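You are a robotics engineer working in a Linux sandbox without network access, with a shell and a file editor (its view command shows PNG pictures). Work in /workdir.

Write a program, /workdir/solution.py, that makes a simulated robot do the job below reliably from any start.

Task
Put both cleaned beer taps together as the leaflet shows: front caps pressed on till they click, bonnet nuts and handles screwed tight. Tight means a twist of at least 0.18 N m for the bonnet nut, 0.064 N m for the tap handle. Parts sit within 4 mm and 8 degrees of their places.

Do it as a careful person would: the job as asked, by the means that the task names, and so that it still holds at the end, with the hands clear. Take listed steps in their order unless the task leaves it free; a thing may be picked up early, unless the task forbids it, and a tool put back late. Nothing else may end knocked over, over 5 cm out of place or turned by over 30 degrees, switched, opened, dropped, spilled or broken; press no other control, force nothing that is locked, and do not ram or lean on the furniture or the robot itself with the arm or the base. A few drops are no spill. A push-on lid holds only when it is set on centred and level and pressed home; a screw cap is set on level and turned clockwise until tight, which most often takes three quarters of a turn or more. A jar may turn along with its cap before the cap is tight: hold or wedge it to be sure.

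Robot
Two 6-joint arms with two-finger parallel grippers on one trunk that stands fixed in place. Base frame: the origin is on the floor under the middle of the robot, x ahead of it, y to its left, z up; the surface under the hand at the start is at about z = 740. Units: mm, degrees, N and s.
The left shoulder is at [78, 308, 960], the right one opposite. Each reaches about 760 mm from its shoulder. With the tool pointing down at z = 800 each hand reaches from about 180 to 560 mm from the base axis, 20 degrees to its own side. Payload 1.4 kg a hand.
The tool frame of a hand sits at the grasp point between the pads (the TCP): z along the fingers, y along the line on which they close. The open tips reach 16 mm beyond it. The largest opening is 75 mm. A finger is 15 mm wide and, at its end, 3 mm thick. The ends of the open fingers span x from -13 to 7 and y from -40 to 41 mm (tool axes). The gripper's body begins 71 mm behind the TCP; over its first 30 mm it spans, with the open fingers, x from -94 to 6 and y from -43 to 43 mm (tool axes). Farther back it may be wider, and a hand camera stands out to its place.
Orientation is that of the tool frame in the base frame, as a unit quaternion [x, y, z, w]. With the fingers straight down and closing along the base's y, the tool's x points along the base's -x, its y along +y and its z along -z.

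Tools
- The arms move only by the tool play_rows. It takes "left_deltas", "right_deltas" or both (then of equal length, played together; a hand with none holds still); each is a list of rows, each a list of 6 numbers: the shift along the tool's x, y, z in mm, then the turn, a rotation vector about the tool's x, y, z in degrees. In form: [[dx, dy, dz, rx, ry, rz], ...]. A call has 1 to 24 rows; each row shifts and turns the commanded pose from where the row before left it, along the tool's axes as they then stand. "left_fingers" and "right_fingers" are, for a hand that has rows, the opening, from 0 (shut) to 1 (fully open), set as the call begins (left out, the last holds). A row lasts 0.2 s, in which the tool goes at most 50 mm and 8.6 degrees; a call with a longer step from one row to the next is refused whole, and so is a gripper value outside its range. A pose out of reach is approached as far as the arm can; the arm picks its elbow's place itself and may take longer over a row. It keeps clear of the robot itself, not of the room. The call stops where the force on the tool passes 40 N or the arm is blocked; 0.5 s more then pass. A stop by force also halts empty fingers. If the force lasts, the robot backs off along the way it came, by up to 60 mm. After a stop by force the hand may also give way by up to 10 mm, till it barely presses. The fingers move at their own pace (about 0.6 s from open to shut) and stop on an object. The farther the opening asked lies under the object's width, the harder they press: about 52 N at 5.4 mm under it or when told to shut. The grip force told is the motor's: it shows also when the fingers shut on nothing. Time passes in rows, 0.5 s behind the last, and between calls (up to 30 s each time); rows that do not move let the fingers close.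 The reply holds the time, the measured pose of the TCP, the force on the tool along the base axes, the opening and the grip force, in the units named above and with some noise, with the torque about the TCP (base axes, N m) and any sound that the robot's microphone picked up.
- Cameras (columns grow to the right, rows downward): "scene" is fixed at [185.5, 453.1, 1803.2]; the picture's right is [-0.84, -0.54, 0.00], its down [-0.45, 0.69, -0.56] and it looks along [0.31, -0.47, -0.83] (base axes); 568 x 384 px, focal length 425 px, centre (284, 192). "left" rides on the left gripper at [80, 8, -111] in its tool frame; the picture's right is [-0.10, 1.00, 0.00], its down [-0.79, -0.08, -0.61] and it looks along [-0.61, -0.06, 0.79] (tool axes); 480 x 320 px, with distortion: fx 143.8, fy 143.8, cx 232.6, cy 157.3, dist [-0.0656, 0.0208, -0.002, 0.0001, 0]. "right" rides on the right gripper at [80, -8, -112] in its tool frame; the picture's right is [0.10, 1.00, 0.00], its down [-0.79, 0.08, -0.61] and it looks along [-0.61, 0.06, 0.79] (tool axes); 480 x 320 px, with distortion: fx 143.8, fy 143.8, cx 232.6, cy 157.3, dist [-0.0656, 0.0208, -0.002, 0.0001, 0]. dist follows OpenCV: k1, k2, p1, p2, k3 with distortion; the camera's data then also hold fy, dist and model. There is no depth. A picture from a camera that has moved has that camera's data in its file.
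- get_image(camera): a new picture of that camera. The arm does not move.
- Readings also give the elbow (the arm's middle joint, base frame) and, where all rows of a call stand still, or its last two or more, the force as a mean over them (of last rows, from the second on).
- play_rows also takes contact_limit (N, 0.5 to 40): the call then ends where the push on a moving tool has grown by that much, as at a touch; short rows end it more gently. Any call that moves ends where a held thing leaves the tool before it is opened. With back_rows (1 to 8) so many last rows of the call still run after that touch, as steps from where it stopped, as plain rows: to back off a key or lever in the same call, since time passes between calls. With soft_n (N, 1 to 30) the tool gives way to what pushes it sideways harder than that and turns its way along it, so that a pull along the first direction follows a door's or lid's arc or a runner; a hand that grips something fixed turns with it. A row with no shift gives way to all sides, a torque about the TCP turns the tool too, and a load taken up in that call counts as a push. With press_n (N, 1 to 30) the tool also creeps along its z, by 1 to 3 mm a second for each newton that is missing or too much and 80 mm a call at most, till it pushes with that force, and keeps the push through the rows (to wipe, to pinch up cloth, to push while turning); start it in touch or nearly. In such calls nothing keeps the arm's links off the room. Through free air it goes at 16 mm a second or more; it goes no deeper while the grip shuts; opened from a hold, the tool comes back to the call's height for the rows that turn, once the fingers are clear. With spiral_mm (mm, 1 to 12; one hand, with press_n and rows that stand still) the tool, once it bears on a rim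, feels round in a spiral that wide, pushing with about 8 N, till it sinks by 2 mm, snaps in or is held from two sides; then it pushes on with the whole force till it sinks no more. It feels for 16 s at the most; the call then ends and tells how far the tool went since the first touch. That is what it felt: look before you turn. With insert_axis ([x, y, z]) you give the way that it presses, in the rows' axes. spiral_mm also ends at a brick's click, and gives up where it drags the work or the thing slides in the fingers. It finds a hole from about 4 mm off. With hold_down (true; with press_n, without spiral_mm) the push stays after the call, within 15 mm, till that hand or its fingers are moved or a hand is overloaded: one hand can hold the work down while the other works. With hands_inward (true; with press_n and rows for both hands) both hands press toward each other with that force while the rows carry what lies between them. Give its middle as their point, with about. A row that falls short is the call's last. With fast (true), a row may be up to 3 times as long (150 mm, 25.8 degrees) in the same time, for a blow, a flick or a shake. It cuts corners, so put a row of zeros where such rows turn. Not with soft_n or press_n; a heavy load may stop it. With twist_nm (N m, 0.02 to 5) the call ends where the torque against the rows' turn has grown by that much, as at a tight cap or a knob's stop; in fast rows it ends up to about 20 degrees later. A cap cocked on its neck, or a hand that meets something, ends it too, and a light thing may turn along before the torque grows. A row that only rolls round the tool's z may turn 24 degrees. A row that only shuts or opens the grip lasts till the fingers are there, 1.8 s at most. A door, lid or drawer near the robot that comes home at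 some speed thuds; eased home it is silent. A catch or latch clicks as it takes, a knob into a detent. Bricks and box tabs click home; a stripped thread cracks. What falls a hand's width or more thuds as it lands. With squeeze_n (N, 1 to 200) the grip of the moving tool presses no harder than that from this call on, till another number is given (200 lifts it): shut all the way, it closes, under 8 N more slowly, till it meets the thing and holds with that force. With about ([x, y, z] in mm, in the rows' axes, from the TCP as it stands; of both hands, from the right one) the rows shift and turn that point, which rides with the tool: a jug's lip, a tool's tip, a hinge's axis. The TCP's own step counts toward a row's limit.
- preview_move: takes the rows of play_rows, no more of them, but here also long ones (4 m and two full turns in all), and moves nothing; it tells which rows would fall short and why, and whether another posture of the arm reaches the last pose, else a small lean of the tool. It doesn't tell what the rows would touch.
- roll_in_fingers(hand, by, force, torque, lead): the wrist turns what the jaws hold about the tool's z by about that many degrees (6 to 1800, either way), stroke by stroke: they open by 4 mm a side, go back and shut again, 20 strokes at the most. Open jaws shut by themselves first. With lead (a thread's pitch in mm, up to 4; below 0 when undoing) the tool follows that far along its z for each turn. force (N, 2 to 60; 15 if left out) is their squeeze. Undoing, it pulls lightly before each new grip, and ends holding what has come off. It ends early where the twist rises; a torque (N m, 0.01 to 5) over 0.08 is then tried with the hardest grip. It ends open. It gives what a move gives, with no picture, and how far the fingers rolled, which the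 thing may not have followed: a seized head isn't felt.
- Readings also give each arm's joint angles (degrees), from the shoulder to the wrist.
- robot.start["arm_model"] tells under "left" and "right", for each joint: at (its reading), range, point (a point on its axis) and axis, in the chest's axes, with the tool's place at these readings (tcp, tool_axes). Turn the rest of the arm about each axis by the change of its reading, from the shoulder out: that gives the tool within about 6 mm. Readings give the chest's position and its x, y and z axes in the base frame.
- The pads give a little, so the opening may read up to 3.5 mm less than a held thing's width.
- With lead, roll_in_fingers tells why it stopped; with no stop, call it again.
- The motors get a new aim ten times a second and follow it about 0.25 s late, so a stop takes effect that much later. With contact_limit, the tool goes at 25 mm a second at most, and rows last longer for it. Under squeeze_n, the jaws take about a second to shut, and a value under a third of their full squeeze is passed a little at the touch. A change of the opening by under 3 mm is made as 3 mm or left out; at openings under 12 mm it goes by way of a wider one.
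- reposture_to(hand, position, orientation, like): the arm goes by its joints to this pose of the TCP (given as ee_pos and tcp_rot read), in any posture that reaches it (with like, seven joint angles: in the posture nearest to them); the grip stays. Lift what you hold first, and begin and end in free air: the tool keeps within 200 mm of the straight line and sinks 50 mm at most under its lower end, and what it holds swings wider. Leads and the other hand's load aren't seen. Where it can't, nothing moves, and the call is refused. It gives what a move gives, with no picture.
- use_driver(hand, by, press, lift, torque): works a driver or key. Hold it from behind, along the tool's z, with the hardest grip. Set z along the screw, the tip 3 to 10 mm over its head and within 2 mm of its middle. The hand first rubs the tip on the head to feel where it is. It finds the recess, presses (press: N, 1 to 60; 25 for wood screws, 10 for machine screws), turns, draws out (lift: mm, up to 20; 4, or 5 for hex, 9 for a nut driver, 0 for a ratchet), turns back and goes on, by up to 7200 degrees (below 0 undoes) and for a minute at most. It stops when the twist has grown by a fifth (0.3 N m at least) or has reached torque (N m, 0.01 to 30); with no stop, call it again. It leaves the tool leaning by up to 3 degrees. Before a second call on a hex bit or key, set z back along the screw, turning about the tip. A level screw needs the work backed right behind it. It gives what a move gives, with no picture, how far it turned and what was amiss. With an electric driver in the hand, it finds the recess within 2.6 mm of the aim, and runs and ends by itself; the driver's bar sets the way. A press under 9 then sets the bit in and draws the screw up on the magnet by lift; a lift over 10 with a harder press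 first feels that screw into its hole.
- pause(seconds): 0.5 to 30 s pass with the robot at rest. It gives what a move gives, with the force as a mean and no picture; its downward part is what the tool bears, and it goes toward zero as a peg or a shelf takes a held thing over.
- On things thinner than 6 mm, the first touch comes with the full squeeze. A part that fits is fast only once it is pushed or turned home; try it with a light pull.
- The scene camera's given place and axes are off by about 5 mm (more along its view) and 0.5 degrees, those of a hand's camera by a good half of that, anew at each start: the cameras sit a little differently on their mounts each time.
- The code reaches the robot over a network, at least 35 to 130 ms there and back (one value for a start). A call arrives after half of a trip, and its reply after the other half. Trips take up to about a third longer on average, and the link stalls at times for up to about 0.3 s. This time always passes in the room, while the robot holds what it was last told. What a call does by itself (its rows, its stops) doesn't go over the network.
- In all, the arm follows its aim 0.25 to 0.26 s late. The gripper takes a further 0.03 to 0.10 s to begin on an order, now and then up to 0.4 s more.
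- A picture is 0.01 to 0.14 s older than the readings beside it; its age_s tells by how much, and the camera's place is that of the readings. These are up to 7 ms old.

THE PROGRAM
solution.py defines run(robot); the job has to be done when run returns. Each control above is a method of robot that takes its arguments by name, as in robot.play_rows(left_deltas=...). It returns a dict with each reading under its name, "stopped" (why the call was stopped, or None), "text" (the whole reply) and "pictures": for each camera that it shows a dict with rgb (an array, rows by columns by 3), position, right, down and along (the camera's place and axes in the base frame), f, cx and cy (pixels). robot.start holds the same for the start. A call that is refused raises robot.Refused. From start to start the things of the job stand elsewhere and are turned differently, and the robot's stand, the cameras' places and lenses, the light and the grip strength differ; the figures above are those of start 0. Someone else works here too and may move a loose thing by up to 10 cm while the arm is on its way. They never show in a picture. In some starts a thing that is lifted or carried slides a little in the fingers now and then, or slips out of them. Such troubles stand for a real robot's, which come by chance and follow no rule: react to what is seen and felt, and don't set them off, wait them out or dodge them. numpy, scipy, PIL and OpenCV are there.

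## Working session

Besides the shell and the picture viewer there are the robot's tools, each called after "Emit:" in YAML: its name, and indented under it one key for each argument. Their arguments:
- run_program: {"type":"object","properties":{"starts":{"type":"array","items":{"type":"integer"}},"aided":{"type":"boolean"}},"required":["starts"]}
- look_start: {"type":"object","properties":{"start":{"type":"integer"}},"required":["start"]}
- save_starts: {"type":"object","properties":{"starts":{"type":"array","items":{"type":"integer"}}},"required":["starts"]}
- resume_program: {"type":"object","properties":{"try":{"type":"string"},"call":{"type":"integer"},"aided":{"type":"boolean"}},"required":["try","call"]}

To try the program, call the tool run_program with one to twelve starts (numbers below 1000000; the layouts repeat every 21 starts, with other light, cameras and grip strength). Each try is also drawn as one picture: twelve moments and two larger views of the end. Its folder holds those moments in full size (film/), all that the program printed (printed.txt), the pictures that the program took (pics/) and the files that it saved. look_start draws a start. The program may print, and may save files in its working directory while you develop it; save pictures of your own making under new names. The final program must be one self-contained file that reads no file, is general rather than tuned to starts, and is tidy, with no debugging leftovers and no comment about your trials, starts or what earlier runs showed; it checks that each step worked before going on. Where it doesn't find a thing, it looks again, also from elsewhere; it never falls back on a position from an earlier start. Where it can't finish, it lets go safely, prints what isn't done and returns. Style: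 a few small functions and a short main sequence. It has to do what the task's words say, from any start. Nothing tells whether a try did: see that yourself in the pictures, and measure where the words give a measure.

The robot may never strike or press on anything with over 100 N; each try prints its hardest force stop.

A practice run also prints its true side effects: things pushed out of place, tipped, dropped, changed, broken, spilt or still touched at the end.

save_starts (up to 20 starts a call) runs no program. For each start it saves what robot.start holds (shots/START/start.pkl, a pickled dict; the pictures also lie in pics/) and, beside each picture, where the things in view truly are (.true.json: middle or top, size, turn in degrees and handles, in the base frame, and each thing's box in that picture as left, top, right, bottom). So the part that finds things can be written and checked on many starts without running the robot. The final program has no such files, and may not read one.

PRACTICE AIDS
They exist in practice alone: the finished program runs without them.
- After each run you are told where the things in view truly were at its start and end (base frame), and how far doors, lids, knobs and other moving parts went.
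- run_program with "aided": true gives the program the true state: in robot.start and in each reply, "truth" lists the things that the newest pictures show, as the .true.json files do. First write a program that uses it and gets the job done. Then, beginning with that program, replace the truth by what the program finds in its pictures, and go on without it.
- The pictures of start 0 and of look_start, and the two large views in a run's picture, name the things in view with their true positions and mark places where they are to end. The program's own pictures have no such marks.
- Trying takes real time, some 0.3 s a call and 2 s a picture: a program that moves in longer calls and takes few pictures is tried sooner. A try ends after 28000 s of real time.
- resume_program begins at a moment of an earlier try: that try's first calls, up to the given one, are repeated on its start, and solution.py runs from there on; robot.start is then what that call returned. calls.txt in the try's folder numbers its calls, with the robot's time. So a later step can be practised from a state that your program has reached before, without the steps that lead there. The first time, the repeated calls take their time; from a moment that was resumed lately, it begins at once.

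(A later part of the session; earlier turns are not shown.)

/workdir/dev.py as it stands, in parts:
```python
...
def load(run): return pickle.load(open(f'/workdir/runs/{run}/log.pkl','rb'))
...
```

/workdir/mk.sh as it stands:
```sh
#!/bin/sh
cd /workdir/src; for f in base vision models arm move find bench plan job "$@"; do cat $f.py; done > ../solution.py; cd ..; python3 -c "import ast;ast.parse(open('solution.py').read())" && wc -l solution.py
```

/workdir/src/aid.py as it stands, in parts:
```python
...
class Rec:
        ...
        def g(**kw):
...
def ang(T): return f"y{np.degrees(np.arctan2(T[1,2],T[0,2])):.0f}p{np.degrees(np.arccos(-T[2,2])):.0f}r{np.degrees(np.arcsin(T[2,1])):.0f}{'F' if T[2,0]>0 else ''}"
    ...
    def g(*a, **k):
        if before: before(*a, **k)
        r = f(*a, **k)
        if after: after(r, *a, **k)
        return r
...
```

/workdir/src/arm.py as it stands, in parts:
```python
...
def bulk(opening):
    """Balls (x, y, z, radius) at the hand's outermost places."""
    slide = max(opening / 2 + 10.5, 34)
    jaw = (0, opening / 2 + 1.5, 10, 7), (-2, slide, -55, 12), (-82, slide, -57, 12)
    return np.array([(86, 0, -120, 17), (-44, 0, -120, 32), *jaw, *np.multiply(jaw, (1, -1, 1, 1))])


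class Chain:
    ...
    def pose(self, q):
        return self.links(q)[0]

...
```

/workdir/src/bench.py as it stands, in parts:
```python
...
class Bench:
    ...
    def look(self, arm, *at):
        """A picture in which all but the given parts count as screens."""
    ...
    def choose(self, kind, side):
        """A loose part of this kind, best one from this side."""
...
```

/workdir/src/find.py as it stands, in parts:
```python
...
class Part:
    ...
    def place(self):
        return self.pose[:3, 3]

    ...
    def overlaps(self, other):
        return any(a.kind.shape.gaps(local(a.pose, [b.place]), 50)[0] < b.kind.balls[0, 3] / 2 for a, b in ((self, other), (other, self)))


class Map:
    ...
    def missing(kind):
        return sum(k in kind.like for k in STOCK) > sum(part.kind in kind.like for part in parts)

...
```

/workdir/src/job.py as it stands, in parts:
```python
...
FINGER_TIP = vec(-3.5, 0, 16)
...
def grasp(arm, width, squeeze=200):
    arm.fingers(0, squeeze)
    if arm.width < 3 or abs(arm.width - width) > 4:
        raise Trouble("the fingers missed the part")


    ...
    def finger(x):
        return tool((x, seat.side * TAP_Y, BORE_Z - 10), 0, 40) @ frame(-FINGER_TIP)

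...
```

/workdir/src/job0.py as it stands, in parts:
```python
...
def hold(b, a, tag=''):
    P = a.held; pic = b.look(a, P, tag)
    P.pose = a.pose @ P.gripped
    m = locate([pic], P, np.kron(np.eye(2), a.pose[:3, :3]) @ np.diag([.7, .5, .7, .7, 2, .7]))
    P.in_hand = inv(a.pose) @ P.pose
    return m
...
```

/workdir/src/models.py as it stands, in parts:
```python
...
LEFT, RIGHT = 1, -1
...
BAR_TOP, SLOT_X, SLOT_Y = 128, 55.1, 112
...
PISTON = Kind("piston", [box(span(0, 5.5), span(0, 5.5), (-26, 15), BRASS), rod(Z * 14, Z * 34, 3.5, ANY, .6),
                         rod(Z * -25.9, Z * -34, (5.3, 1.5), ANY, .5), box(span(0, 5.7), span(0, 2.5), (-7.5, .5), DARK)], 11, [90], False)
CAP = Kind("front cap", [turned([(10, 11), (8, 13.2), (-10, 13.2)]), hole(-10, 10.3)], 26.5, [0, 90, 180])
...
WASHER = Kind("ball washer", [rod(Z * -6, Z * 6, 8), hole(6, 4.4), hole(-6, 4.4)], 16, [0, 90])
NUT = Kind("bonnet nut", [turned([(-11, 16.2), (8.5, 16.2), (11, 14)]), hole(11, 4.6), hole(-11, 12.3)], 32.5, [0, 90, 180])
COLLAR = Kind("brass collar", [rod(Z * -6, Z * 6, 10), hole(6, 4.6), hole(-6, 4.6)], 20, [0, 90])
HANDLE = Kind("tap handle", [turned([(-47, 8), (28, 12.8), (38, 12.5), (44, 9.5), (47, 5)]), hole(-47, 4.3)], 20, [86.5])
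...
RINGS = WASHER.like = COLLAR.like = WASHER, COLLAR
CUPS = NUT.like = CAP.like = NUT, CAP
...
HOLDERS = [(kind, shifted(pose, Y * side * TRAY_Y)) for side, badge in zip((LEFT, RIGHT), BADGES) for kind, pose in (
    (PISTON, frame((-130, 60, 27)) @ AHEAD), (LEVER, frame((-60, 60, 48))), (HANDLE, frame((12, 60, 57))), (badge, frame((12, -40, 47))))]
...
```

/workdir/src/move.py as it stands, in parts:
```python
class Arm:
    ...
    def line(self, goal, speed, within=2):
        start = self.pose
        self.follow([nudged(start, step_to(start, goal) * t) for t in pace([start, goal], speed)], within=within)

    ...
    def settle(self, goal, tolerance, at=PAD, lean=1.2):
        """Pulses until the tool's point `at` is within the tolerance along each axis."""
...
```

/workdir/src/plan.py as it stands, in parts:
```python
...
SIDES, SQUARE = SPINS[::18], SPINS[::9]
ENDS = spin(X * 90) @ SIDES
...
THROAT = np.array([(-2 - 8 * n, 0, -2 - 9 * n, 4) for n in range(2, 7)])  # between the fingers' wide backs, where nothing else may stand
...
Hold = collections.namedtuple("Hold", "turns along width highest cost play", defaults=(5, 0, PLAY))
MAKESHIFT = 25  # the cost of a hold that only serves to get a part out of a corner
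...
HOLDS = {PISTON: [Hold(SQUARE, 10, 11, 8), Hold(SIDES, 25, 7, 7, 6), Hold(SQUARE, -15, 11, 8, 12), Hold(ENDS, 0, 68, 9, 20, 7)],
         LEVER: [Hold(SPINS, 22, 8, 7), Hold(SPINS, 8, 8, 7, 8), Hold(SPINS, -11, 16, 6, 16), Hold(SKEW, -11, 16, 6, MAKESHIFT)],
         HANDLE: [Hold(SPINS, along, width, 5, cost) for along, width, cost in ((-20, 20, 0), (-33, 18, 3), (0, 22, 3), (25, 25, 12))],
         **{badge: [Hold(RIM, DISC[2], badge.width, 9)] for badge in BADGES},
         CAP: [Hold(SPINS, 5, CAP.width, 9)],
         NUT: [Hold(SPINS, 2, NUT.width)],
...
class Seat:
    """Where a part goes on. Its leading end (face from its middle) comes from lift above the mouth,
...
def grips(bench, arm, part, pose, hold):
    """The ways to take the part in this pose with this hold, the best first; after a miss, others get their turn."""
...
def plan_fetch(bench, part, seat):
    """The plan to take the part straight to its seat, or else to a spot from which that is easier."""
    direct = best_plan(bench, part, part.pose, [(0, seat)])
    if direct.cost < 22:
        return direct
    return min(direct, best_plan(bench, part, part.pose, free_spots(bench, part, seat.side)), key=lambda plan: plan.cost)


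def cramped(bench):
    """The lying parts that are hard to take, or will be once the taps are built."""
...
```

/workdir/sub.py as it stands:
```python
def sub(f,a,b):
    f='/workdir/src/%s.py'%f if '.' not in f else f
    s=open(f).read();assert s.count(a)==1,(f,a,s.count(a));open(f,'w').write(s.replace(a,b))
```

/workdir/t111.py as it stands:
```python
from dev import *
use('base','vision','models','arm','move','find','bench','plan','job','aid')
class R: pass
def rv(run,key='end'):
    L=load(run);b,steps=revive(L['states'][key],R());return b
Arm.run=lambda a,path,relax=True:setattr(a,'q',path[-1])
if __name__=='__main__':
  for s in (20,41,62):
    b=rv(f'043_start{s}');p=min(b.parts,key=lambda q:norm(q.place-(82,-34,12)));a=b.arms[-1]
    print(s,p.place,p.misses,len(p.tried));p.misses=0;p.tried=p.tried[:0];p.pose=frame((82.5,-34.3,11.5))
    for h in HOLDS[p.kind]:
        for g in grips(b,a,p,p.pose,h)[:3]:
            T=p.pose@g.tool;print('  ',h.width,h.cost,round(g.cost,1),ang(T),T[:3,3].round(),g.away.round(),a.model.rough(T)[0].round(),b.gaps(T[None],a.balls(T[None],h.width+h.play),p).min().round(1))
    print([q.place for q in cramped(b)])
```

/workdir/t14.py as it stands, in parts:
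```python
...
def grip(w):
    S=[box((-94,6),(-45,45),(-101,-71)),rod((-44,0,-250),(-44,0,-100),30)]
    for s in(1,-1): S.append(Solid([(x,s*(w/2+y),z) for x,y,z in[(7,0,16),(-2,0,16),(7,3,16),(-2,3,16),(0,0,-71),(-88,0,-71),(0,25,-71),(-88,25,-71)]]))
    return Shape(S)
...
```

```bash
cd /workdir; cat > t128.py <<'E'
from t111 import *
for s in (83,146,209,230):
  b=rv(f'044_start{s}',0);built=copy.copy(b);built.parts = b.parts + [Part(kind, Seat(kind, side).pose()) for kind in (CAP, NUT, HANDLE) for side in (LEFT, RIGHT)]
  def cost(bench, part): return min([(round(g.cost,1),ang(part.pose@g.tool)) for arm in bench.arms.values() for g in grips(bench, arm, part, part.pose, HOLDS[part.kind][0])] + [(99,'')])
  print(s,*[(p.kind.name,p.place.round(),round(p.pose[2,2],2),cost(b,p),cost(built,p)) for p in b.parts if p.kind in RINGS+CUPS and (p.place[0]>50 or p.place[1]<-200)],sep='\n  ')
E
export OMP_NUM_THREADS=1; python3 t128.py | sed 's/np.float64//g; s/array//g'; sed -n 1,12p runs/044_start83/dev.txt | cut -c1-130;  sed -n 1,9p runs/044_start230/dev.txt | cut -c1-130
```

```text
83
  ('bonnet nut', ([ -36., -351.,   22.]), (1.0), ((2.4), 'y90p39r0F'), ((2.4), 'y90p39r0F'))
  ('brass collar', ([ 82., -34.,  12.]), (1.0), ((7.9), 'y173p6r-0F'), ((13.9), 'y165p6r-0F'))
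  ('front cap', ([ -66., -285.,   24.]), (0.0), ((7.1), 'y-123p8r-7F'), ((7.1), 'y-123p8r-7F'))
146
  ('bonnet nut', ([ -35., -352.,   22.]), (1.0), ((3.1), 'y-59p36r1'), ((3.1), 'y-59p36r1'))
  ('brass collar', ([ 83., -34.,  12.]), (1.0), ((7.9), 'y161p4r1F'), ((8.0), 'y155p9r1F'))
  ('front cap', ([ -64., -335.,   25.]), (-0.0), ((8.1), 'y71p30r29'), ((8.1), 'y71p30r29'))
209
  ('bonnet nut', ([ -36., -352.,   23.]), (1.0), ((2.4), 'y90p39r0F'), ((2.4), 'y90p39r0F'))
  ('front cap', ([ -67., -285.,   25.]), (-0.01), ((10.1), 'y84p3r3'), ((10.1), 'y84p3r3'))
  ('brass collar', ([ 83., -34.,  12.]), (0.96), ((8.1), 'y102p14r14F'), ((11.0), 'y101p16r16'))
230
  ('brass collar', ([ 83., -34.,  12.]), (1.0), ((8.0), 'y175p5r-0F'), ((16.0), 'y163p10r-0F'))
  ('bonnet nut', ([-113., -348.,   22.]), (1.0), ((3.0), 'y90p39r0F'), ((3.0), 'y90p39r0F'))
  ('front cap', ([ -64., -324.,   23.]), (0.0), ((7.7), 'y82p30r30'), ((7.7), 'y82p30r30'))
41 87s survey badge[12 260 48]0.61 badge[12 -340 48]0.59 handle[13 361 57]0.63 piston[-130 360 28]0.54 lever[-60 359 48]0.58 pisto
47 127s   inspect ball lever sure [-59.1 -239.1 47.6] [-0.00 -0.03 1.00] 0.40 T[-60 -240 48]y-90t0
53 144s   inspect front cap sure [-66.5 -285.4 24.5] [-1.00 -0.05 0.00] 0.48 T[-66 -286 23]y-87t90
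65 189s   inspect brass collar sure [82.9 -34.2 12.4] [0.00 0.00 1.00] 0.49 T[82 -34 12]y20t0
104 269s survey handle[11 360 57]0.67 badge[12 -340 48]0.58 badge[12 260 48]0.58 piston[-130 360 28]0.56 piston[-130 -240 28]0.65 
110 309s   inspect ball lever sure [-59.9 -239.8 48.3] [-0.01 -0.02 1.00] 0.31 T[-60 -240 48]y-90t0
116 319s   inspect front cap sure [-67.4 -284.4 25.3] [-1.00 -0.05 -0.01] 0.56 T[-66 -286 23]y-87t90
157 405s survey handle[12 360 57]0.72 badge[12 260 48]0.58 piston[-129 -240 28]0.54 piston[-131 360 28]0.50 lever[-60 360 47]0.56 
163 447s   inspect front cap sure [-127.8 250.4 24.2] [-0.99 0.12 0.00] 0.43 T[-128 251 23]y-96t90
168 459s    unplaced right 0.00
170 463s   inspect ball lever GONE [209.9 9.8 12.1] [-0.57 -0.80 -0.18] 0.39 T[-60 -240 48]y-90t0
170 463s #0 put_on left piston
41 80s survey badge[12 -340 48]0.69 handle[11 360 57]0.76 badge[12 260 48]0.64 piston[-131 360 28]0.54 piston[-130 -240 29]0.56 le
41 80s cramped front cap[-67 -285 25] brass collar[83 -34 12]
48 118s   inspect front cap sure [-66.4 -285.2 24.1] [-1.00 -0.05 0.01] 0.55 T[-66 -286 23]y-87t90
48 118s   draw right y80p45r0F T[-66 -286 23]y-87t90
61 151s   drawn T[-64 -323 23]y91t90
61 151s TROUBLE the jaws could not get at the front cap 0.68 [-0.2 0.8 0.1]
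102 230s survey handle[12 360 58]0.78 badge[11 -340 48]0.64 piston[-130 360 28]0.53 badge[13 260 48]0.62 lever[-59 360 48]0.58 lev
102 230s #0 put_on left piston
102 230s   plan 11.4 left w7 y1p51r2
```

```bash
cd /workdir; python3 - <<'E'
from dev import *
for run,a,b in (('044_start125',772,795),('044_start188',833,846),('044_start188',886,899),('044_start83',772,790)):
  D=load(run);print(run)
  for l in D['log']:
    if a<=l[0]<=b and l[1]!='get_image' and ('right_deltas' in l[2] or l[2].get('hand')=='right'):
        r=l[3];print(' ',l[0],l[1][:4],len(l[2].get('right_deltas',[])),np.round(r['right_ee_pos']),np.round(r['right_joint angles'])[[0,1,3,4,5,6]],np.round(r['right_ft_force']),[x[:150] for x in r['text'].splitlines() if 'reach' in x] or '')
E
```

```text
044_start125
  772 play 12 [696. -76. 832.] [ 23.  64.  58.  -1. 106.   8.] [-2. -1. -1.] 
  774 play 7 [721. -73. 816.] [ 22.  74.  42.   6. 104.   7.] [-7. -3.  0.] 
  775 play 3 [721. -73. 817.] [ 22.  74.  41.   7. 105.   7.] [-8. -4.  0.] 
  776 play 3 [722. -74. 815.] [ 22.  75.  41.   7. 104.   7.] [-3. -1.  1.] 
  777 play 3 [718. -75. 804.] [ 22.  75.  41.   7. 105.   7.] [ 7.  3. -0.] 
  778 play 3 [720. -75. 810.] [ 22.  75.  42.   6. 104.   7.] [-1. -1. -1.] 
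  780 play 6 [720. -74. 794.] [ 22.  77.  41.   5. 103.   7.] [-1.  0.  0.] 
  781 play 3 [720. -74. 793.] [ 22.  77.  41.   5. 103.   7.] [-6. -2.  0.] 
  782 play 3 [720. -75. 789.] [ 22.  77.  41.   4. 103.   7.] [-3. -2.  1.] 
  784 play 3 [721. -74. 787.] [ 22.  78.  40.   5. 103.   7.] [-4. -2.  0.] 
  785 play 3 [722. -75. 791.] [ 22.  78.  39.   6. 104.   7.] [-7. -3.  1.] 
  786 play 3 [722. -74. 792.] [ 22.  78.  39.   6. 104.   7.] [4. 2. 1.] 
  787 play 3 [720. -76. 784.] [ 22.  78.  41.   5. 104.   7.] [ 5.  2. -0.] 
  788 play 3 [719. -76. 780.] [ 22.  78.  42.   4. 104.   7.] [-1. -0. -0.] 
  789 play 3 [718. -77. 778.] [ 22.  78.  42.   3. 104.   7.] [ 2.  0. -0.] 
  790 play 3 [718. -76. 778.] [ 22.  78.  43.   2. 103.   7.] [ 6.  3. -1.] 
  791 play 3 [718. -75. 779.] [ 22.  78.  43.   2. 104.   7.] [-1. -0. -0.] 
  792 play 1 [719. -76. 779.] [ 22.  78.  43.   2. 103.   7.] [-1.  0. -0.] 
  794 repo 0 [718. -76. 778.] [ 22.  78.  43.   2. 103.   7.] [-6. -1.  1.] 
  795 play 7 [714. -77. 799.] [ 22.  75.  43.   7. 103.   7.] [-4. -2. -1.] 
044_start188
  833 play 7 [697. -79. 834.] [20. 65. 55.  5. 94.  2.] [-1. -0.  1.] 
  835 play 7 [723. -73. 818.] [20. 78. 32. 15. 94.  2.] [-9. -3. -0.] 
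  836 play 3 [716. -76. 804.] [20. 77. 34. 15. 94.  2.] [5. 3. 0.] 
  837 play 3 [719. -74. 807.] [20. 78. 34. 14. 94.  2.] [-1. -1. -1.] 
  839 play 5 [720. -73. 790.] [20. 83. 26. 18. 94.  2.] [4. 2. 0.] 
  841 play 3 [724. -73. 798.] [20. 83. 25. 18. 95.  2.] [-3. -2.  1.] 
  842 play 3 [715. -75. 769.] [20. 86. 23. 20. 95.  2.] [ 5.  2. -2.] 
  843 play 3 [727. -72. 802.] [20. 86. 18. 22. 95.  2.] [-2. -1.  1.] 
  844 play 3 [719. -75. 780.] [20. 88. 17. 23. 95.  2.] [-1.  0.  1.] ['right hand out of reach, approached as far as the arm can: row 3 (row 3: the arm is stretched; short by 24.0 mm and 3.0 degrees)']
  845 repo 0 [723. -74. 792.] [20. 88. 16. 24. 95.  2.] [-2. -1.  1.] 
044_start188
  886 play 6 [724. -75. 811.] [20. 74. 43.  5. 95.  2.] [2. 1. 0.] 
  887 play 3 [720. -74. 808.] [20. 74. 43.  6. 94.  2.] [1. 1. 0.] 
  889 play 3 [722. -74. 809.] [20. 74. 43.  5. 94.  2.] [-1.  0. -1.] 
  890 play 3 [721. -75. 807.] [20. 74. 43.  5. 95.  2.] [-3. -1. -1.] 
  891 play 3 [718. -75. 804.] [20. 74. 43.  6. 95.  2.] [-3. -1. -0.] 
  892 play 3 [720. -76. 806.] [20. 74. 43.  6. 95.  2.] [ 3.  2. -0.] 
  893 play 3 [720. -76. 806.] [20. 74. 43.  6. 95.  2.] [-3. -1.  0.] 
  894 play 3 [721. -76. 809.] [20. 74. 43.  6. 95.  2.] [-5. -2.  1.] 
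  895 play 3 [720. -77. 802.] [20. 75. 43.  6. 95.  2.] [ 7.  3. -1.] 
  896 play 3 [722. -75. 804.] [20. 75. 43.  5. 95.  2.] [-2. -1.  0.] 
  897 play 1 [722. -75. 804.] [20. 75. 43.  5. 95.  2.] [-2. -1. -0.] 
  899 repo 0 [722. -74. 804.] [20. 75. 43.  5. 95.  2.] [-0. -0. -0.] 
044_start83
  772 play 17 [698. -83. 832.] [20. 64. 57.  2. 95.  2.] [ 2.  0. -1.] 
  774 play 7 [721. -74. 816.] [20. 77. 34. 14. 95.  1.] [-1. -1.  0.] 
  775 play 3 [721. -75. 814.] [20. 77. 34. 14. 95.  1.] [-4. -1.  1.] 
  777 play 6 [718. -76. 782.] [20. 82. 30. 16. 94.  1.] [ 4.  2. -1.] 
  778 play 3 [721. -74. 790.] [20. 82. 29. 16. 94.  1.] [1. 0. 0.] 
  780 play 3 [721. -75. 789.] [20. 82. 29. 16. 94.  0.] [-5. -2.  0.] 
  781 play 3 [720. -76. 786.] [20. 82. 30. 15. 94.  1.] [ 1.  0. -0.] 
  782 play 3 [720. -76. 786.] [20. 82. 30. 15. 94.  1.] [-2. -0. -0.] 
  783 play 3 [720. -76. 786.] [20. 82. 30. 15. 94.  1.] [ 5.  2. -2.] 
  784 play 3 [720. -76. 786.] [20. 82. 30. 15. 94.  1.] [2. 0. 0.] 
  785 play 3 [722. -76. 788.] [20. 82. 30. 15. 94.  1.] [ 5.  2. -0.] 
  786 play 3 [722. -76. 787.] [20. 82. 30. 15. 94.  1.] [-4. -2.  0.] 
  787 play 3 [718. -77. 782.] [20. 82. 30. 15. 94.  1.] [2. 1. 0.] 
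  788 play 1 [718. -77. 782.] [20. 82. 30. 15. 94.  1.] [ 6.  1. -1.] 
  790 repo 0 [718. -76. 782.] [20. 82. 30. 15. 94.  1.] [ 2.  1. -0.] 
```

```bash
cd /workdir; cat > e.py <<'E'
from sub import sub
sub('find', "for kind, pose in HOLDERS if missing(kind)], .3)", "for kind, pose in HOLDERS if missing(kind)], .24)")
sub('bench', '''        if found.support < .36 or any(found.overlaps(other) for other in self.parts if other.sure and other is not part):
''', '''        least = .24 if found.in_holder else .36
        if found.support < least or any(found.overlaps(other) for other in self.parts if other.sure and other is not part):
''')
sub('plan', "Hold(SIDES, 25, 7, 7, 6), Hold(SQUARE, -15, 11, 8, 12), Hold(ENDS, 0, 68, 9, 20, 7)],", "Hold(SQUARE, -15, 11, 8, 12), Hold(ENDS, 0, 68, 9, 20, 7),\n                  Hold(SIDES, 25, 7, 7, MAKESHIFT)],")
sub('plan', '''    return [part for part in bench.parts if part.kind in RINGS + CUPS and cost(built, part) > min(cost(bench, part) + 8, 16)]
''', '''    def behind(part):
        return part.place[0] > SLOT_X and abs(part.place[1]) < SLOT_Y

    return [part for part in bench.parts if part.kind in RINGS + CUPS
            and (behind(part) or cost(built, part) > min(cost(bench, part) + 8, 16))]
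''')
sub('job', '''    grasp(arm, grip.hold.width)
    bench.look(arm, part)
''', '''    grasp(arm, grip.hold.width)
    if kind is WASHER and arm.width > WASHER.width + 1:
        part.kind = COLLAR
    bench.look(arm, part)
''')
sub('job', '''    arm.settle(finger(-75), (3, 1, 2))
    for x in (-50, -22):
        bench.look(arm)
        arm.line(finger(x), 4)
''', '''    for start, goal, tolerance in ((-75, -52, (3, 1, 2)), (-52, -22, (20, 1.5, 4))):
        arm.settle(finger(start), tolerance, FINGER_TIP, 4)
        bench.look(arm)
        arm.line(finger(goal), 4)
''')
E
PYTHONPATH=. python3 e.py; grep -n "w7" runs/03[6-9]*/dev.txt runs/044*/dev.txt | grep plan | cut -c1-80; cat > t129.py <<'E'
from t111 import *
for s in (83,104,125,146,188,230,167):
  b=rv(f'044_start{s}',0);seat=Seat(PISTON,LEFT);p=b.choose(PISTON,LEFT);t=time.time();pl=plan_fetch(b,p,seat);T=pl.pose@pl.grip.tool
  print(s,p.place.round(),round(pl.cost,1),pl.arm.name,pl.grip.hold.along,ang(T),pl.target is seat,round(time.time()-t),[q.kind.name for q in cramped(b)])
E
export OMP_NUM_THREADS=1; python3 t129.py
```

```text
runs/036_start174/dev.txt:67:462 775s   plan 10.3 right w7 y-5p40r-6
runs/044_start104/dev.txt:11:96 210s   plan 15.3 left w7 y5p51r6
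runs/044_start104/dev.txt:39:363 673s   plan 13.4 left w7 y-41p46r1
runs/044_start146/dev.txt:9:105 242s   plan 11.4 left w7 y-2p51r-4
runs/044_start188/dev.txt:14:103 217s   plan 11.4 left w7 y8p51r9
runs/044_start209/dev.txt:3:41 80s   plan 11.3 left w7 y-1p52r-2
runs/044_start230/dev.txt:9:102 230s   plan 11.4 left w7 y1p51r2
83 [-131.  360.   28.] 10.3 left 10 y-1p60r-2 True 0 ['brass collar']
104 [-130.  360.   28.] 6.7 left 10 y5p59r9 True 0 []
125 [-129.  360.   28.] 6.2 left 10 y2p58r3 True 0 []
146 [-130.  360.   28.] 21.8 left 10 y-2p51r-4 False 3 ['brass collar']
188 [-129.  361.   27.] 21.8 left 10 y9p46r9 False 3 []
230 [-130.  360.   28.] 21.6 left 10 y1p46r2 False 3 ['brass collar']
167 [-131.  360.   28.] 6.9 left 10 y3p59r5 True 0 []
```

```bash
cd /workdir; ./mk.sh; python3 t105.py; ./mk.sh aid
cp -r src old/src15
```

```text
1719 solution.py
unused ['_', '__init__']
long [(186, 137), (297, 137), (379, 139), (397, 138), (519, 139), (837, 138), (1156, 139), (1177, 137), (1297, 136), (1331, 137), (1426, 138)]
big [('find_parts', 28), ('pick', 34), ('insert', 27), ('screw', 27), ('__init__', 26), ('solve', 27), ('route', 28)]
attr set()
1851 solution.py
```

Emit:
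run_program:
  starts: [83,104,125,146,230,251,272,293,339,360,340,361]
  aided: true

```text
start 83: the program ran to its end; ended at 3018 s after 1665 calls; force stops 0; side effects: none; picture: runs/045_start83/film.png
truly, at the start (base frame, mm): valve piston middle [626.0, 25.0, 767.0], turned -135.0 degrees; ball lever middle [675.0, -25.0, 788.0], turned -135.0 degrees; ball washer middle [341.0, -157.0, 746.0], turned 83.0 degrees; brass collar middle [497.0, -404.0, 752.0], turned -25.0 degrees; beer badge middle [655.0, -146.0, 787.0], turned -135.0 degrees; valve piston middle [202.0, -400.0, 767.0], turned -135.0 degrees; ball lever middle [251.0, -449.0, 788.0], turned -135.0 degrees; ball washer middle [371.0, -251.0, 746.0], turned -71.0 degrees; brass collar middle [277.0, -285.0, 746.0], turned -1.0 degrees; water badge middle [231.0, -571.0, 787.0], turned -135.0 degrees; front cap middle [550.0, -54.0, 763.0], turned -141.0 degrees; bonnet nut middle [617.0, -67.0, 761.0], turned -116.0 degrees; tap handle middle [726.0, -76.0, 797.0], turned -135.0 degrees; front cap middle [214.0, -477.0, 763.0], turned -132.0 degrees; bonnet nut middle [190.0, -545.0, 761.0], turned -128.0 degrees; tap handle middle [308.0, -523.0, 761.0], turned -7.0 degrees
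truly, at the end (base frame, mm): brass collar middle [504.0, -281.0, 886.0], turned 128.0 degrees; beer badge middle [582.0, -281.0, 887.0], turned -136.0 degrees; valve piston middle [419.0, -360.0, 839.0], turned -135.0 degrees; ball washer middle [422.0, -363.0, 870.0], turned -112.0 degrees; brass collar middle [422.0, -363.0, 886.0], turned 50.0 degrees; water badge middle [423.0, -440.0, 887.0], turned -135.0 degrees; front cap middle [482.0, -258.0, 840.0], turned -135.0 degrees; bonnet nut middle [504.0, -281.0, 869.0], turned -142.0 degrees; tap handle middle [504.0, -281.0, 940.0], turned -145.0 degrees; front cap middle [400.0, -340.0, 840.0], turned -135.0 degrees; bonnet nut middle [422.0, -363.0, 869.0], turned -135.0 degrees; tap handle middle [422.0, -363.0, 940.0], turned 100.0 degrees; leaflet middle [440.0, -688.0, 873.0], turned -139.0 degrees
Trouble: stopped in row 7 (right hand): the held thing left the tool; the commanded pose is now the measured one
Trouble: the jaws could not get at the front cap
Trouble: the front cap is not where it was
real 4202 cpu 252

start 104: the program ran to its end; ended at 2245 s after 1381 calls; force stops 0; side effects: none; picture: runs/045_start104/film.png
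truly, at the start (base frame, mm): valve piston middle [626.0, 25.0, 767.0], turned -135.0 degrees; ball lever middle [675.0, -25.0, 788.0], turned -135.0 degrees; ball washer middle [341.0, -157.0, 746.0], turned 83.0 degrees; brass collar middle [497.0, -404.0, 752.0], turned -25.0 degrees; beer badge middle [655.0, -146.0, 787.0], turned -135.0 degrees; valve piston middle [202.0, -400.0, 767.0], turned -135.0 degrees; ball lever middle [251.0, -449.0, 788.0], turned -135.0 degrees; ball washer middle [371.0, -251.0, 746.0], turned -71.0 degrees; brass collar middle [277.0, -285.0, 746.0], turned -1.0 degrees; water badge middle [231.0, -571.0, 787.0], turned -135.0 degrees; front cap middle [550.0, -54.0, 763.0], turned -141.0 degrees; bonnet nut middle [617.0, -67.0, 761.0], turned -116.0 degrees; tap handle middle [726.0, -76.0, 797.0], turned -135.0 degrees; front cap middle [214.0, -477.0, 763.0], turned -132.0 degrees; bonnet nut middle [190.0, -545.0, 761.0], turned -128.0 degrees; tap handle middle [308.0, -523.0, 761.0], turned -7.0 degrees
truly, at the end (base frame, mm): valve piston middle [502.0, -278.0, 839.0], turned -135.0 degrees; ball lever middle [504.0, -281.0, 870.0], turned -135.0 degrees; ball washer middle [504.0, -281.0, 870.0], turned 91.0 degrees; brass collar middle [504.0, -280.0, 886.0], turned 151.0 degrees; beer badge middle [582.0, -282.0, 888.0], turned -135.0 degrees; valve piston middle [418.0, -359.0, 839.0], turned -135.0 degrees; ball lever middle [422.0, -362.0, 870.0], turned -135.0 degrees; ball washer middle [422.0, -362.0, 870.0], turned -105.0 degrees; brass collar middle [422.0, -362.0, 886.0], turned 50.0 degrees; water badge middle [423.0, -440.0, 887.0], turned -136.0 degrees; front cap middle [482.0, -258.0, 840.0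], turned -135.0 degrees; bonnet nut middle [504.0, -281.0, 869.0], turned -157.0 degrees; tap handle middle [504.0, -281.0, 940.0], turned -145.0 degrees; front cap middle [400.0, -340.0, 840.0], turned -135.0 degrees; bonnet nut middle [422.0, -363.0, 869.0], turned -142.0 degrees; tap handle middle [422.0, -362.0, 940.0], turned 92.0 degrees
real 3412 cpu 104

start 125: the program ran to its end; ended at 5282 s after 2224 calls; force stops 0; side effects: tap front1 on the floor; picture: runs/045_start125/film.png
truly, at the start (base frame, mm): valve piston middle [626.0, 25.0, 767.0], turned -135.0 degrees; ball lever middle [675.0, -25.0, 788.0], turned -135.0 degrees; ball washer middle [341.0, -157.0, 746.0], turned 83.0 degrees; brass collar middle [497.0, -404.0, 752.0], turned -25.0 degrees; beer badge middle [655.0, -146.0, 787.0], turned -135.0 degrees; valve piston middle [202.0, -400.0, 767.0], turned -135.0 degrees; ball lever middle [251.0, -449.0, 788.0], turned -135.0 degrees; ball washer middle [371.0, -251.0, 746.0], turned -71.0 degrees; brass collar middle [277.0, -285.0, 746.0], turned -1.0 degrees; water badge middle [231.0, -571.0, 787.0], turned -135.0 degrees; front cap middle [550.0, -54.0, 763.0], turned -141.0 degrees; bonnet nut middle [617.0, -67.0, 761.0], turned -116.0 degrees; tap handle middle [726.0, -76.0, 797.0], turned -135.0 degrees; front cap middle [214.0, -477.0, 763.0], turned -132.0 degrees; bonnet nut middle [190.0, -545.0, 761.0], turned -128.0 degrees; tap handle middle [308.0, -523.0, 761.0], turned -7.0 degrees
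truly, at the end (base frame, mm): brass collar middle [504.0, -281.0, 886.0], turned 36.0 degrees; beer badge middle [655.0, -146.0, 787.0], turned -135.0 degrees; valve piston middle [419.0, -360.0, 839.0], turned -136.0 degrees; ball lever middle [251.0, -450.0, 788.0], turned -135.0 degrees; ball washer middle [371.0, -251.0, 746.0], turned -71.0 degrees; brass collar middle [277.0, -285.0, 746.0], turned -1.0 degrees; water badge middle [231.0, -571.0, 787.0], turned -135.0 degrees; front cap middle [482.0, -258.0, 840.0], turned -135.0 degrees; bonnet nut middle [504.0, -281.0, 869.0], turned -124.0 degrees; tap handle middle [504.0, -281.0, 940.0], turned -145.0 degrees; bonnet nut middle [190.0, -545.0, 761.0], turned -128.0 degrees; tap handle middle [308.0, -523.0, 761.0], turned -7.0 degrees; leaflet middle [440.0, -688.0, 873.0], turned -139.0 degrees
Trouble: the front cap is not where it was
Trouble: the jaws could not get at the front cap
Trouble: stopped in row 7 (right hand): the held thing left the tool; the commanded pose is now the measured one
Trouble: the front cap is not where it was
Trouble: no front cap found
Trouble: no front cap found
Trouble: no front cap found
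Trouble: no front cap found
Trouble: no front cap found
Trouble: no front cap found
Trouble: no way to get at the front cap
Trouble: no way to get at the front cap
Trouble: no way to get at the front cap
NOT DONE right front cap
real 6957 cpu 990

start 146: the program ran to its end; ended at 2797 s after 1656 calls; force stops 0; side effects: none; picture: runs/045_start146/film.png
truly, at the start (base frame, mm): valve piston middle [626.0, 25.0, 767.0], turned -135.0 degrees; ball lever middle [675.0, -25.0, 788.0], turned -135.0 degrees; ball washer middle [341.0, -157.0, 746.0], turned 83.0 degrees; brass collar middle [497.0, -404.0, 752.0], turned -25.0 degrees; beer badge middle [655.0, -146.0, 787.0], turned -135.0 degrees; valve piston middle [202.0, -400.0, 767.0], turned -135.0 degrees; ball lever middle [251.0, -449.0, 788.0], turned -135.0 degrees; ball washer middle [371.0, -251.0, 746.0], turned -71.0 degrees; brass collar middle [277.0, -285.0, 746.0], turned -1.0 degrees; water badge middle [231.0, -571.0, 787.0], turned -135.0 degrees; front cap middle [550.0, -54.0, 763.0], turned -141.0 degrees; bonnet nut middle [617.0, -67.0, 761.0], turned -116.0 degrees; tap handle middle [726.0, -76.0, 797.0], turned -135.0 degrees; front cap middle [214.0, -477.0, 763.0], turned -132.0 degrees; bonnet nut middle [190.0, -545.0, 761.0], turned -128.0 degrees; tap handle middle [308.0, -523.0, 761.0], turned -7.0 degrees
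truly, at the end (base frame, mm): brass collar middle [504.0, -281.0, 886.0], turned 37.0 degrees; beer badge middle [581.0, -281.0, 887.0], turned -135.0 degrees; ball lever middle [422.0, -363.0, 870.0], turned -136.0 degrees; brass collar middle [422.0, -362.0, 886.0], turned 49.0 degrees; water badge middle [423.0, -440.0, 887.0], turned -135.0 degrees; front cap middle [482.0, -258.0, 840.0], turned -135.0 degrees; bonnet nut middle [504.0, -281.0, 869.0], turned -155.0 degrees; tap handle middle [504.0, -281.0, 940.0], turned -146.0 degrees; front cap middle [400.0, -340.0, 840.0], turned -135.0 degrees; bonnet nut middle [422.0, -363.0, 869.0], turned -141.0 degrees; tap handle middle [422.0, -363.0, 940.0], turned 94.0 degrees; leaflet middle [440.0, -688.0, 873.0], turned -139.0 degrees
Trouble: the piston is not at its stop
Trouble: the front cap does not go on
Trouble: the jaws could not get at the front cap
Trouble: the ball washer is not where it was
real 4053 cpu 153

start 230: the program ran to its end; ended at 3088 s after 1819 calls; force stops 0; side effects: none; picture: runs/045_start230/film.png
truly, at the start (base frame, mm): valve piston middle [626.0, 25.0, 767.0], turned -135.0 degrees; ball lever middle [675.0, -25.0, 788.0], turned -135.0 degrees; ball washer middle [341.0, -157.0, 746.0], turned 83.0 degrees; brass collar middle [497.0, -404.0, 752.0], turned -25.0 degrees; beer badge middle [655.0, -146.0, 787.0], turned -135.0 degrees; valve piston middle [202.0, -400.0, 767.0], turned -135.0 degrees; ball lever middle [251.0, -449.0, 788.0], turned -135.0 degrees; ball washer middle [371.0, -251.0, 746.0], turned -71.0 degrees; brass collar middle [277.0, -285.0, 746.0], turned -1.0 degrees; water badge middle [231.0, -571.0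, 787.0], turned -135.0 degrees; front cap middle [550.0, -54.0, 763.0], turned -141.0 degrees; bonnet nut middle [617.0, -67.0, 761.0], turned -116.0 degrees; tap handle middle [726.0, -76.0, 797.0], turned -135.0 degrees; front cap middle [214.0, -477.0, 763.0], turned -132.0 degrees; bonnet nut middle [190.0, -545.0, 761.0], turned -128.0 degrees; tap handle middle [308.0, -523.0, 761.0], turned -7.0 degrees
truly, at the end (base frame, mm): beer badge middle [582.0, -281.0, 887.0], turned -135.0 degrees; ball lever middle [422.0, -363.0, 870.0], turned -135.0 degrees; ball washer middle [422.0, -363.0, 870.0], turned -111.0 degrees; brass collar middle [422.0, -362.0, 886.0], turned 40.0 degrees; water badge middle [423.0, -440.0, 887.0], turned -136.0 degrees; front cap middle [482.0, -258.0, 840.0], turned -135.0 degrees; bonnet nut middle [504.0, -281.0, 869.0], turned 85.0 degrees; tap handle middle [504.0, -281.0, 940.0], turned -139.0 degrees; front cap middle [400.0, -340.0, 840.0], turned -135.0 degrees; bonnet nut middle [422.0, -363.0, 869.0], turned -122.0 degrees; tap handle middle [422.0, -363.0, 940.0], turned 94.0 degrees; leaflet middle [440.0, -688.0, 873.0], turned -139.0 degrees
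Trouble: the front cap does not go on
Trouble: stopped in row 6 (right hand): the held thing left the tool; the commanded pose is now the measured one
Trouble: the jaws could not get at the front cap
Trouble: the front cap is not where it was
Trouble: stopped in row 7 (right hand): the held thing left the tool; the commanded pose is now the measured one
real 4696 cpu 217

start 251: the program ran to its end; ended at 3183 s after 1885 calls; force stops 0; side effects: none; picture: runs/045_start251/film.png
truly, at the start (base frame, mm): valve piston middle [626.0, 25.0, 767.0], turned -135.0 degrees; ball lever middle [675.0, -25.0, 788.0], turned -135.0 degrees; ball washer middle [341.0, -157.0, 746.0], turned 83.0 degrees; brass collar middle [497.0, -404.0, 752.0], turned -25.0 degrees; beer badge middle [655.0, -146.0, 787.0], turned -135.0 degrees; valve piston middle [202.0, -400.0, 767.0], turned -135.0 degrees; ball lever middle [251.0, -449.0, 788.0], turned -135.0 degrees; ball washer middle [371.0, -251.0, 746.0], turned -71.0 degrees; brass collar middle [277.0, -285.0, 746.0], turned -1.0 degrees; water badge middle [231.0, -571.0, 787.0], turned -135.0 degrees; front cap middle [550.0, -54.0, 763.0], turned -141.0 degrees; bonnet nut middle [617.0, -67.0, 761.0], turned -116.0 degrees; tap handle middle [726.0, -76.0, 797.0], turned -135.0 degrees; front cap middle [214.0, -477.0, 763.0], turned -132.0 degrees; bonnet nut middle [190.0, -545.0, 761.0], turned -128.0 degrees; tap handle middle [308.0, -523.0, 761.0], turned -7.0 degrees
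truly, at the end (base frame, mm): brass collar middle [504.0, -280.0, 886.0], turned 136.0 degrees; beer badge middle [582.0, -281.0, 887.0], turned -135.0 degrees; ball lever middle [422.0, -363.0, 870.0], turned -136.0 degrees; ball washer middle [422.0, -363.0, 870.0], turned -103.0 degrees; water badge middle [423.0, -440.0, 887.0], turned -135.0 degrees; front cap middle [400.0, -340.0, 840.0], turned -135.0 degrees; bonnet nut middle [504.0, -281.0, 869.0], turned -153.0 degrees; tap handle middle [504.0, -281.0, 940.0], turned -145.0 degrees; front cap middle [482.0, -258.0, 840.0], turned -135.0 degrees; bonnet nut middle [422.0, -363.0, 869.0], turned -133.0 degrees; tap handle middle [422.0, -363.0, 940.0], turned 92.0 degrees; leaflet middle [440.0, -688.0, 873.0], turned -139.0 degrees
Trouble: stopped in row 6 (right hand): the held thing left the tool; the commanded pose is now the measured one
Trouble: stopped in row 8 (right hand): the held thing left the tool; the commanded pose is now the measured one
Trouble: the front cap does not go on
Trouble: stopped in row 9 (right hand): the held thing left the tool; the commanded pose is now the measured one
real 4543 cpu 181

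start 272: the program ran to its end; ended at 2192 s after 1349 calls; force stops 0; side effects: none; picture: runs/045_start272/film.png
truly, at the start (base frame, mm): valve piston middle [626.0, 25.0, 767.0], turned -135.0 degrees; ball lever middle [675.0, -25.0, 788.0], turned -135.0 degrees; ball washer middle [341.0, -157.0, 746.0], turned 83.0 degrees; brass collar middle [497.0, -404.0, 752.0], turned -25.0 degrees; beer badge middle [655.0, -146.0, 787.0], turned -135.0 degrees; valve piston middle [202.0, -400.0, 767.0], turned -135.0 degrees; ball lever middle [251.0, -449.0, 788.0], turned -135.0 degrees; ball washer middle [371.0, -251.0, 746.0], turned -71.0 degrees; brass collar middle [277.0, -285.0, 746.0], turned -1.0 degrees; water badge middle [231.0, -571.0, 787.0], turned -135.0 degrees; front cap middle [550.0, -54.0, 763.0], turned -141.0 degrees; bonnet nut middle [617.0, -67.0, 761.0], turned -116.0 degrees; tap handle middle [726.0, -76.0, 797.0], turned -135.0 degrees; front cap middle [214.0, -477.0, 763.0], turned -132.0 degrees; bonnet nut middle [190.0, -545.0, 761.0], turned -128.0 degrees; tap handle middle [308.0, -523.0, 761.0], turned -7.0 degrees
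truly, at the end (base frame, mm): valve piston middle [501.0, -277.0, 839.0], turned -135.0 degrees; ball lever middle [504.0, -281.0, 870.0], turned -135.0 degrees; ball washer middle [505.0, -280.0, 870.0], turned 93.0 degrees; brass collar middle [504.0, -281.0, 886.0], turned 134.0 degrees; beer badge middle [582.0, -281.0, 887.0], turned -135.0 degrees; valve piston middle [420.0, -360.0, 839.0], turned -136.0 degrees; ball lever middle [422.0, -363.0, 870.0], turned -135.0 degrees; ball washer middle [422.0, -363.0, 870.0], turned -101.0 degrees; brass collar middle [422.0, -363.0, 886.0], turned 49.0 degrees; water badge middle [423.0, -440.0, 887.0], turned -136.0 degrees; front cap middle [482.0, -258.0, 840.0], turned -135.0 degrees; bonnet nut middle [504.0, -281.0, 869.0], turned -157.0 degrees; tap handle middle [504.0, -281.0, 940.0], turned -145.0 degrees; front cap middle [400.0, -340.0, 840.0], turned -135.0 degrees; bonnet nut middle [422.0, -363.0, 869.0], turned -140.0 degrees; tap handle middle [422.0, -363.0, 940.0], turned 99.0 degrees
Trouble: the piston is not at its stop
real 3260 cpu 114

start 293: the program ran to its end; ended at 3491 s after 2031 calls; force stops 0; side effects: none; picture: runs/045_start293/film.png
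truly, at the start (base frame, mm): valve piston middle [626.0, 25.0, 767.0], turned -135.0 degrees; ball lever middle [675.0, -25.0, 788.0], turned -135.0 degrees; ball washer middle [341.0, -157.0, 746.0], turned 83.0 degrees; brass collar middle [497.0, -404.0, 752.0], turned -25.0 degrees; beer badge middle [655.0, -146.0, 787.0], turned -135.0 degrees; valve piston middle [202.0, -400.0, 767.0], turned -135.0 degrees; ball lever middle [251.0, -449.0, 788.0], turned -135.0 degrees; ball washer middle [371.0, -251.0, 746.0], turned -71.0 degrees; brass collar middle [277.0, -285.0, 746.0], turned -1.0 degrees; water badge middle [231.0, -571.0, 787.0], turned -135.0 degrees; front cap middle [550.0, -54.0, 763.0], turned -141.0 degrees; bonnet nut middle [617.0, -67.0, 761.0], turned -116.0 degrees; tap handle middle [726.0, -76.0, 797.0], turned -135.0 degrees; front cap middle [214.0, -477.0, 763.0], turned -132.0 degrees; bonnet nut middle [190.0, -545.0, 761.0], turned -128.0 degrees; tap handle middle [308.0, -523.0, 761.0], turned -7.0 degrees
truly, at the end (base frame, mm): brass collar middle [503.0, -281.0, 886.0], turned 121.0 degrees; beer badge middle [582.0, -281.0, 887.0], turned -135.0 degrees; ball lever middle [422.0, -362.0, 870.0], turned -136.0 degrees; brass collar middle [422.0, -363.0, 886.0], turned 65.0 degrees; water badge middle [422.0, -439.0, 888.0], turned -135.0 degrees; front cap middle [482.0, -258.0, 840.0], turned -135.0 degrees; bonnet nut middle [504.0, -281.0, 869.0], turned -151.0 degrees; tap handle middle [504.0, -281.0, 940.0], turned -164.0 degrees; front cap middle [400.0, -340.0, 840.0], turned -135.0 degrees; bonnet nut middle [422.0, -363.0, 869.0], turned -135.0 degrees; tap handle middle [422.0, -362.0, 940.0], turned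 98.0 degrees; leaflet middle [440.0, -688.0, 873.0], turned -139.0 degrees
Trouble: the piston does not go on
Trouble: the piston does not go on
real 5190 cpu 200

start 339: the program ran to its end; ended at 2463 s after 1482 calls; force stops 0; side effects: none; picture: runs/045_start339/film.png
truly, at the start (base frame, mm): valve piston middle [372.0, 360.0, 767.0], turned -90.0 degrees; ball lever middle [445.0, 360.0, 788.0], turned -90.0 degrees; ball washer middle [539.0, 86.0, 752.0], turned 96.0 degrees; beer badge middle [517.0, 260.0, 787.0], turned -90.0 degrees; valve piston middle [375.0, -240.0, 767.0], turned -90.0 degrees; ball lever middle [445.0, -240.0, 788.0], turned -90.0 degrees; ball washer middle [416.0, -62.0, 746.0], turned -149.0 degrees; brass collar middle [332.0, -279.0, 756.0], turned -93.0 degrees; water badge middle [517.0, -340.0, 787.0], turned -90.0 degrees; front cap middle [420.0, 312.0, 763.0], turned -85.0 degrees; bonnet nut middle [410.0, 243.0, 761.0], turned -88.0 degrees; tap handle middle [499.0, 315.0, 761.0], turned -97.0 degrees; front cap middle [377.0, -326.0, 763.0], turned -60.0 degrees; bonnet nut middle [465.0, -291.0, 761.0], turned -127.0 degrees; tap handle middle [517.0, -240.0, 797.0], turned -90.0 degrees
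truly, at the end (base frame, mm): brass collar middle [505.0, 58.0, 886.0], turned 165.0 degrees; beer badge middle [562.0, 112.0, 888.0], turned -90.0 degrees; brass collar middle [504.0, -58.0, 886.0], turned -63.0 degrees; water badge middle [560.0, -112.0, 887.0], turned -91.0 degrees; front cap middle [473.0, 58.0, 840.0], turned -90.0 degrees; bonnet nut middle [505.0, 58.0, 869.0], turned -92.0 degrees; tap handle middle [505.0, 58.0, 940.0], turned 157.0 degrees; front cap middle [473.0, -58.0, 840.0], turned -90.0 degrees; bonnet nut middle [505.0, -58.0, 869.0], turned -115.0 degrees; tap handle middle [505.0, -58.0, 940.0], turned -69.0 degrees
Trouble: the fingers missed the part
Trouble: the ball washer is not where it seemed to be
Trouble: the bonnet nut is not where it was
Trouble: the jaws could not get at the ball washer
Trouble: the jaws could not get at the ball washer
real 3557 cpu 142

start 360: the program ran to its end; ended at 2145 s after 1330 calls; force stops 0; side effects: none; picture: runs/045_start360/film.png
truly, at the start (base frame, mm): valve piston middle [372.0, 360.0, 767.0], turned -90.0 degrees; ball lever middle [445.0, 360.0, 788.0], turned -90.0 degrees; brass collar middle [621.0, 333.0, 746.0], turned -155.0 degrees; beer badge middle [517.0, 260.0, 787.0], turned -90.0 degrees; valve piston middle [375.0, -240.0, 767.0], turned -90.0 degrees; ball lever middle [445.0, -240.0, 788.0], turned -90.0 degrees; ball washer middle [416.0, -62.0, 746.0], turned -149.0 degrees; brass collar middle [332.0, -279.0, 756.0], turned -93.0 degrees; water badge middle [517.0, -340.0, 787.0], turned -90.0 degrees; front cap middle [420.0, 312.0, 763.0], turned -85.0 degrees; bonnet nut middle [410.0, 243.0, 761.0], turned -88.0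 degrees; tap handle middle [499.0, 315.0, 761.0], turned -97.0 degrees; front cap middle [377.0, -326.0, 763.0], turned -60.0 degrees; bonnet nut middle [465.0, -292.0, 761.0], turned -127.0 degrees; tap handle middle [517.0, -240.0, 797.0], turned -90.0 degrees
truly, at the end (base frame, mm): brass collar middle [505.0, 58.0, 886.0], turned 165.0 degrees; beer badge middle [560.0, 112.0, 887.0], turned -91.0 degrees; brass collar middle [505.0, -58.0, 886.0], turned -62.0 degrees; water badge middle [560.0, -112.0, 887.0], turned -92.0 degrees; front cap middle [473.0, 58.0, 840.0], turned -90.0 degrees; bonnet nut middle [505.0, 58.0, 869.0], turned -87.0 degrees; tap handle middle [505.0, 58.0, 940.0], turned 157.0 degrees; front cap middle [473.0, -58.0, 840.0], turned -90.0 degrees; bonnet nut middle [505.0, -58.0, 869.0], turned -118.0 degrees; tap handle middle [505.0, -58.0, 940.0], turned -71.0 degrees
Trouble: the bonnet nut is not where it was
Trouble: the piston is not at its stop
real 3146 cpu 94

start 340: the program ran to its end; ended at 2255 s after 1420 calls; force stops 0; side effects: none; picture: runs/045_start340/film.png
truly, at the start (base frame, mm): valve piston middle [375.0, 410.0, 767.0], turned -90.0 degrees; ball lever middle [445.0, 410.0, 788.0], turned -90.0 degrees; ball washer middle [345.0, 352.0, 756.0], turned -72.0 degrees; brass collar middle [644.0, 78.0, 746.0], turned -4.0 degrees; beer badge middle [517.0, 310.0, 787.0], turned -90.0 degrees; valve piston middle [375.0, -190.0, 767.0], turned -90.0 degrees; ball lever middle [445.0, -190.0, 788.0], turned -90.0 degrees; ball washer middle [571.0, -121.0, 746.0], turned 29.0 degrees; brass collar middle [613.0, -229.0, 746.0], turned 78.0 degrees; water badge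 middle [517.0, -290.0, 787.0], turned -90.0 degrees; front cap middle [382.0, 350.0, 768.0], turned -90.0 degrees; bonnet nut middle [381.0, 301.0, 761.0], turned -101.0 degrees; tap handle middle [436.0, 333.0, 761.0], turned -91.0 degrees; front cap middle [353.0, -282.0, 760.0], turned 11.0 degrees; bonnet nut middle [476.0, -318.0, 761.0], turned -66.0 degrees; tap handle middle [498.0, -227.0, 761.0], turned 87.0 degrees
truly, at the end (base frame, mm): brass collar middle [505.0, 108.0, 886.0], turned 25.0 degrees; beer badge middle [560.0, 162.0, 887.0], turned -90.0 degrees; brass collar middle [505.0, -8.0, 886.0], turned 107.0 degrees; water badge middle [560.0, -62.0, 887.0], turned -90.0 degrees; front cap middle [473.0, 108.0, 840.0], turned -90.0 degrees; bonnet nut middle [505.0, 108.0, 869.0], turned -150.0 degrees; tap handle middle [505.0, 108.0, 940.0], turned 156.0 degrees; front cap middle [473.0, -8.0, 840.0], turned -90.0 degrees; bonnet nut middle [505.0, -8.0, 869.0], turned -42.0 degrees; tap handle middle [505.0, -8.0, 940.0], turned 145.0 degrees
Trouble: the piston does not go on
real 3547 cpu 106

start 361: the program ran to its end; ended at 2392 s after 1478 calls; force stops 0; side effects: none; picture: runs/045_start361/film.png
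truly, at the start (base frame, mm): valve piston middle [375.0, 410.0, 767.0], turned -90.0 degrees; ball lever middle [445.0, 410.0, 788.0], turned -90.0 degrees; ball washer middle [345.0, 352.0, 756.0], turned -72.0 degrees; brass collar middle [644.0, 78.0, 746.0], turned -4.0 degrees; beer badge middle [517.0, 310.0, 787.0], turned -90.0 degrees; valve piston middle [375.0, -190.0, 767.0], turned -90.0 degrees; ball lever middle [445.0, -190.0, 788.0], turned -90.0 degrees; water badge middle [517.0, -290.0, 787.0], turned -90.0 degrees; front cap middle [382.0, 350.0, 768.0], turned -90.0 degrees; bonnet nut middle [381.0, 301.0, 761.0], turned -101.0 degrees; tap handle middle [436.0, 333.0, 761.0], turned -91.0 degrees; front cap middle [353.0, -282.0, 760.0], turned 11.0 degrees; bonnet nut middle [476.0, -318.0, 761.0], turned -66.0 degrees; tap handle middle [498.0, -227.0, 761.0], turned 87.0 degrees
truly, at the end (base frame, mm): brass collar middle [505.0, 108.0, 886.0], turned 33.0 degrees; beer badge middle [560.0, 162.0, 887.0], turned -90.0 degrees; brass collar middle [505.0, -7.0, 886.0], turned 108.0 degrees; water badge middle [560.0, -62.0, 887.0], turned -91.0 degrees; front cap middle [473.0, 108.0, 840.0], turned -90.0 degrees; bonnet nut middle [505.0, 108.0, 869.0], turned -149.0 degrees; tap handle middle [505.0, 108.0, 940.0], turned 158.0 degrees; front cap middle [473.0, -8.0, 840.0], turned -90.0 degrees; bonnet nut middle [505.0, -8.0, 869.0], turned -44.0 degrees; tap handle middle [505.0, -8.0, 940.0], turned 143.0 degrees
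Trouble: the piston is not at its stop
Trouble: the piston is not at its stop
Trouble: the piston is not at its stop
real 3583 cpu 123
```

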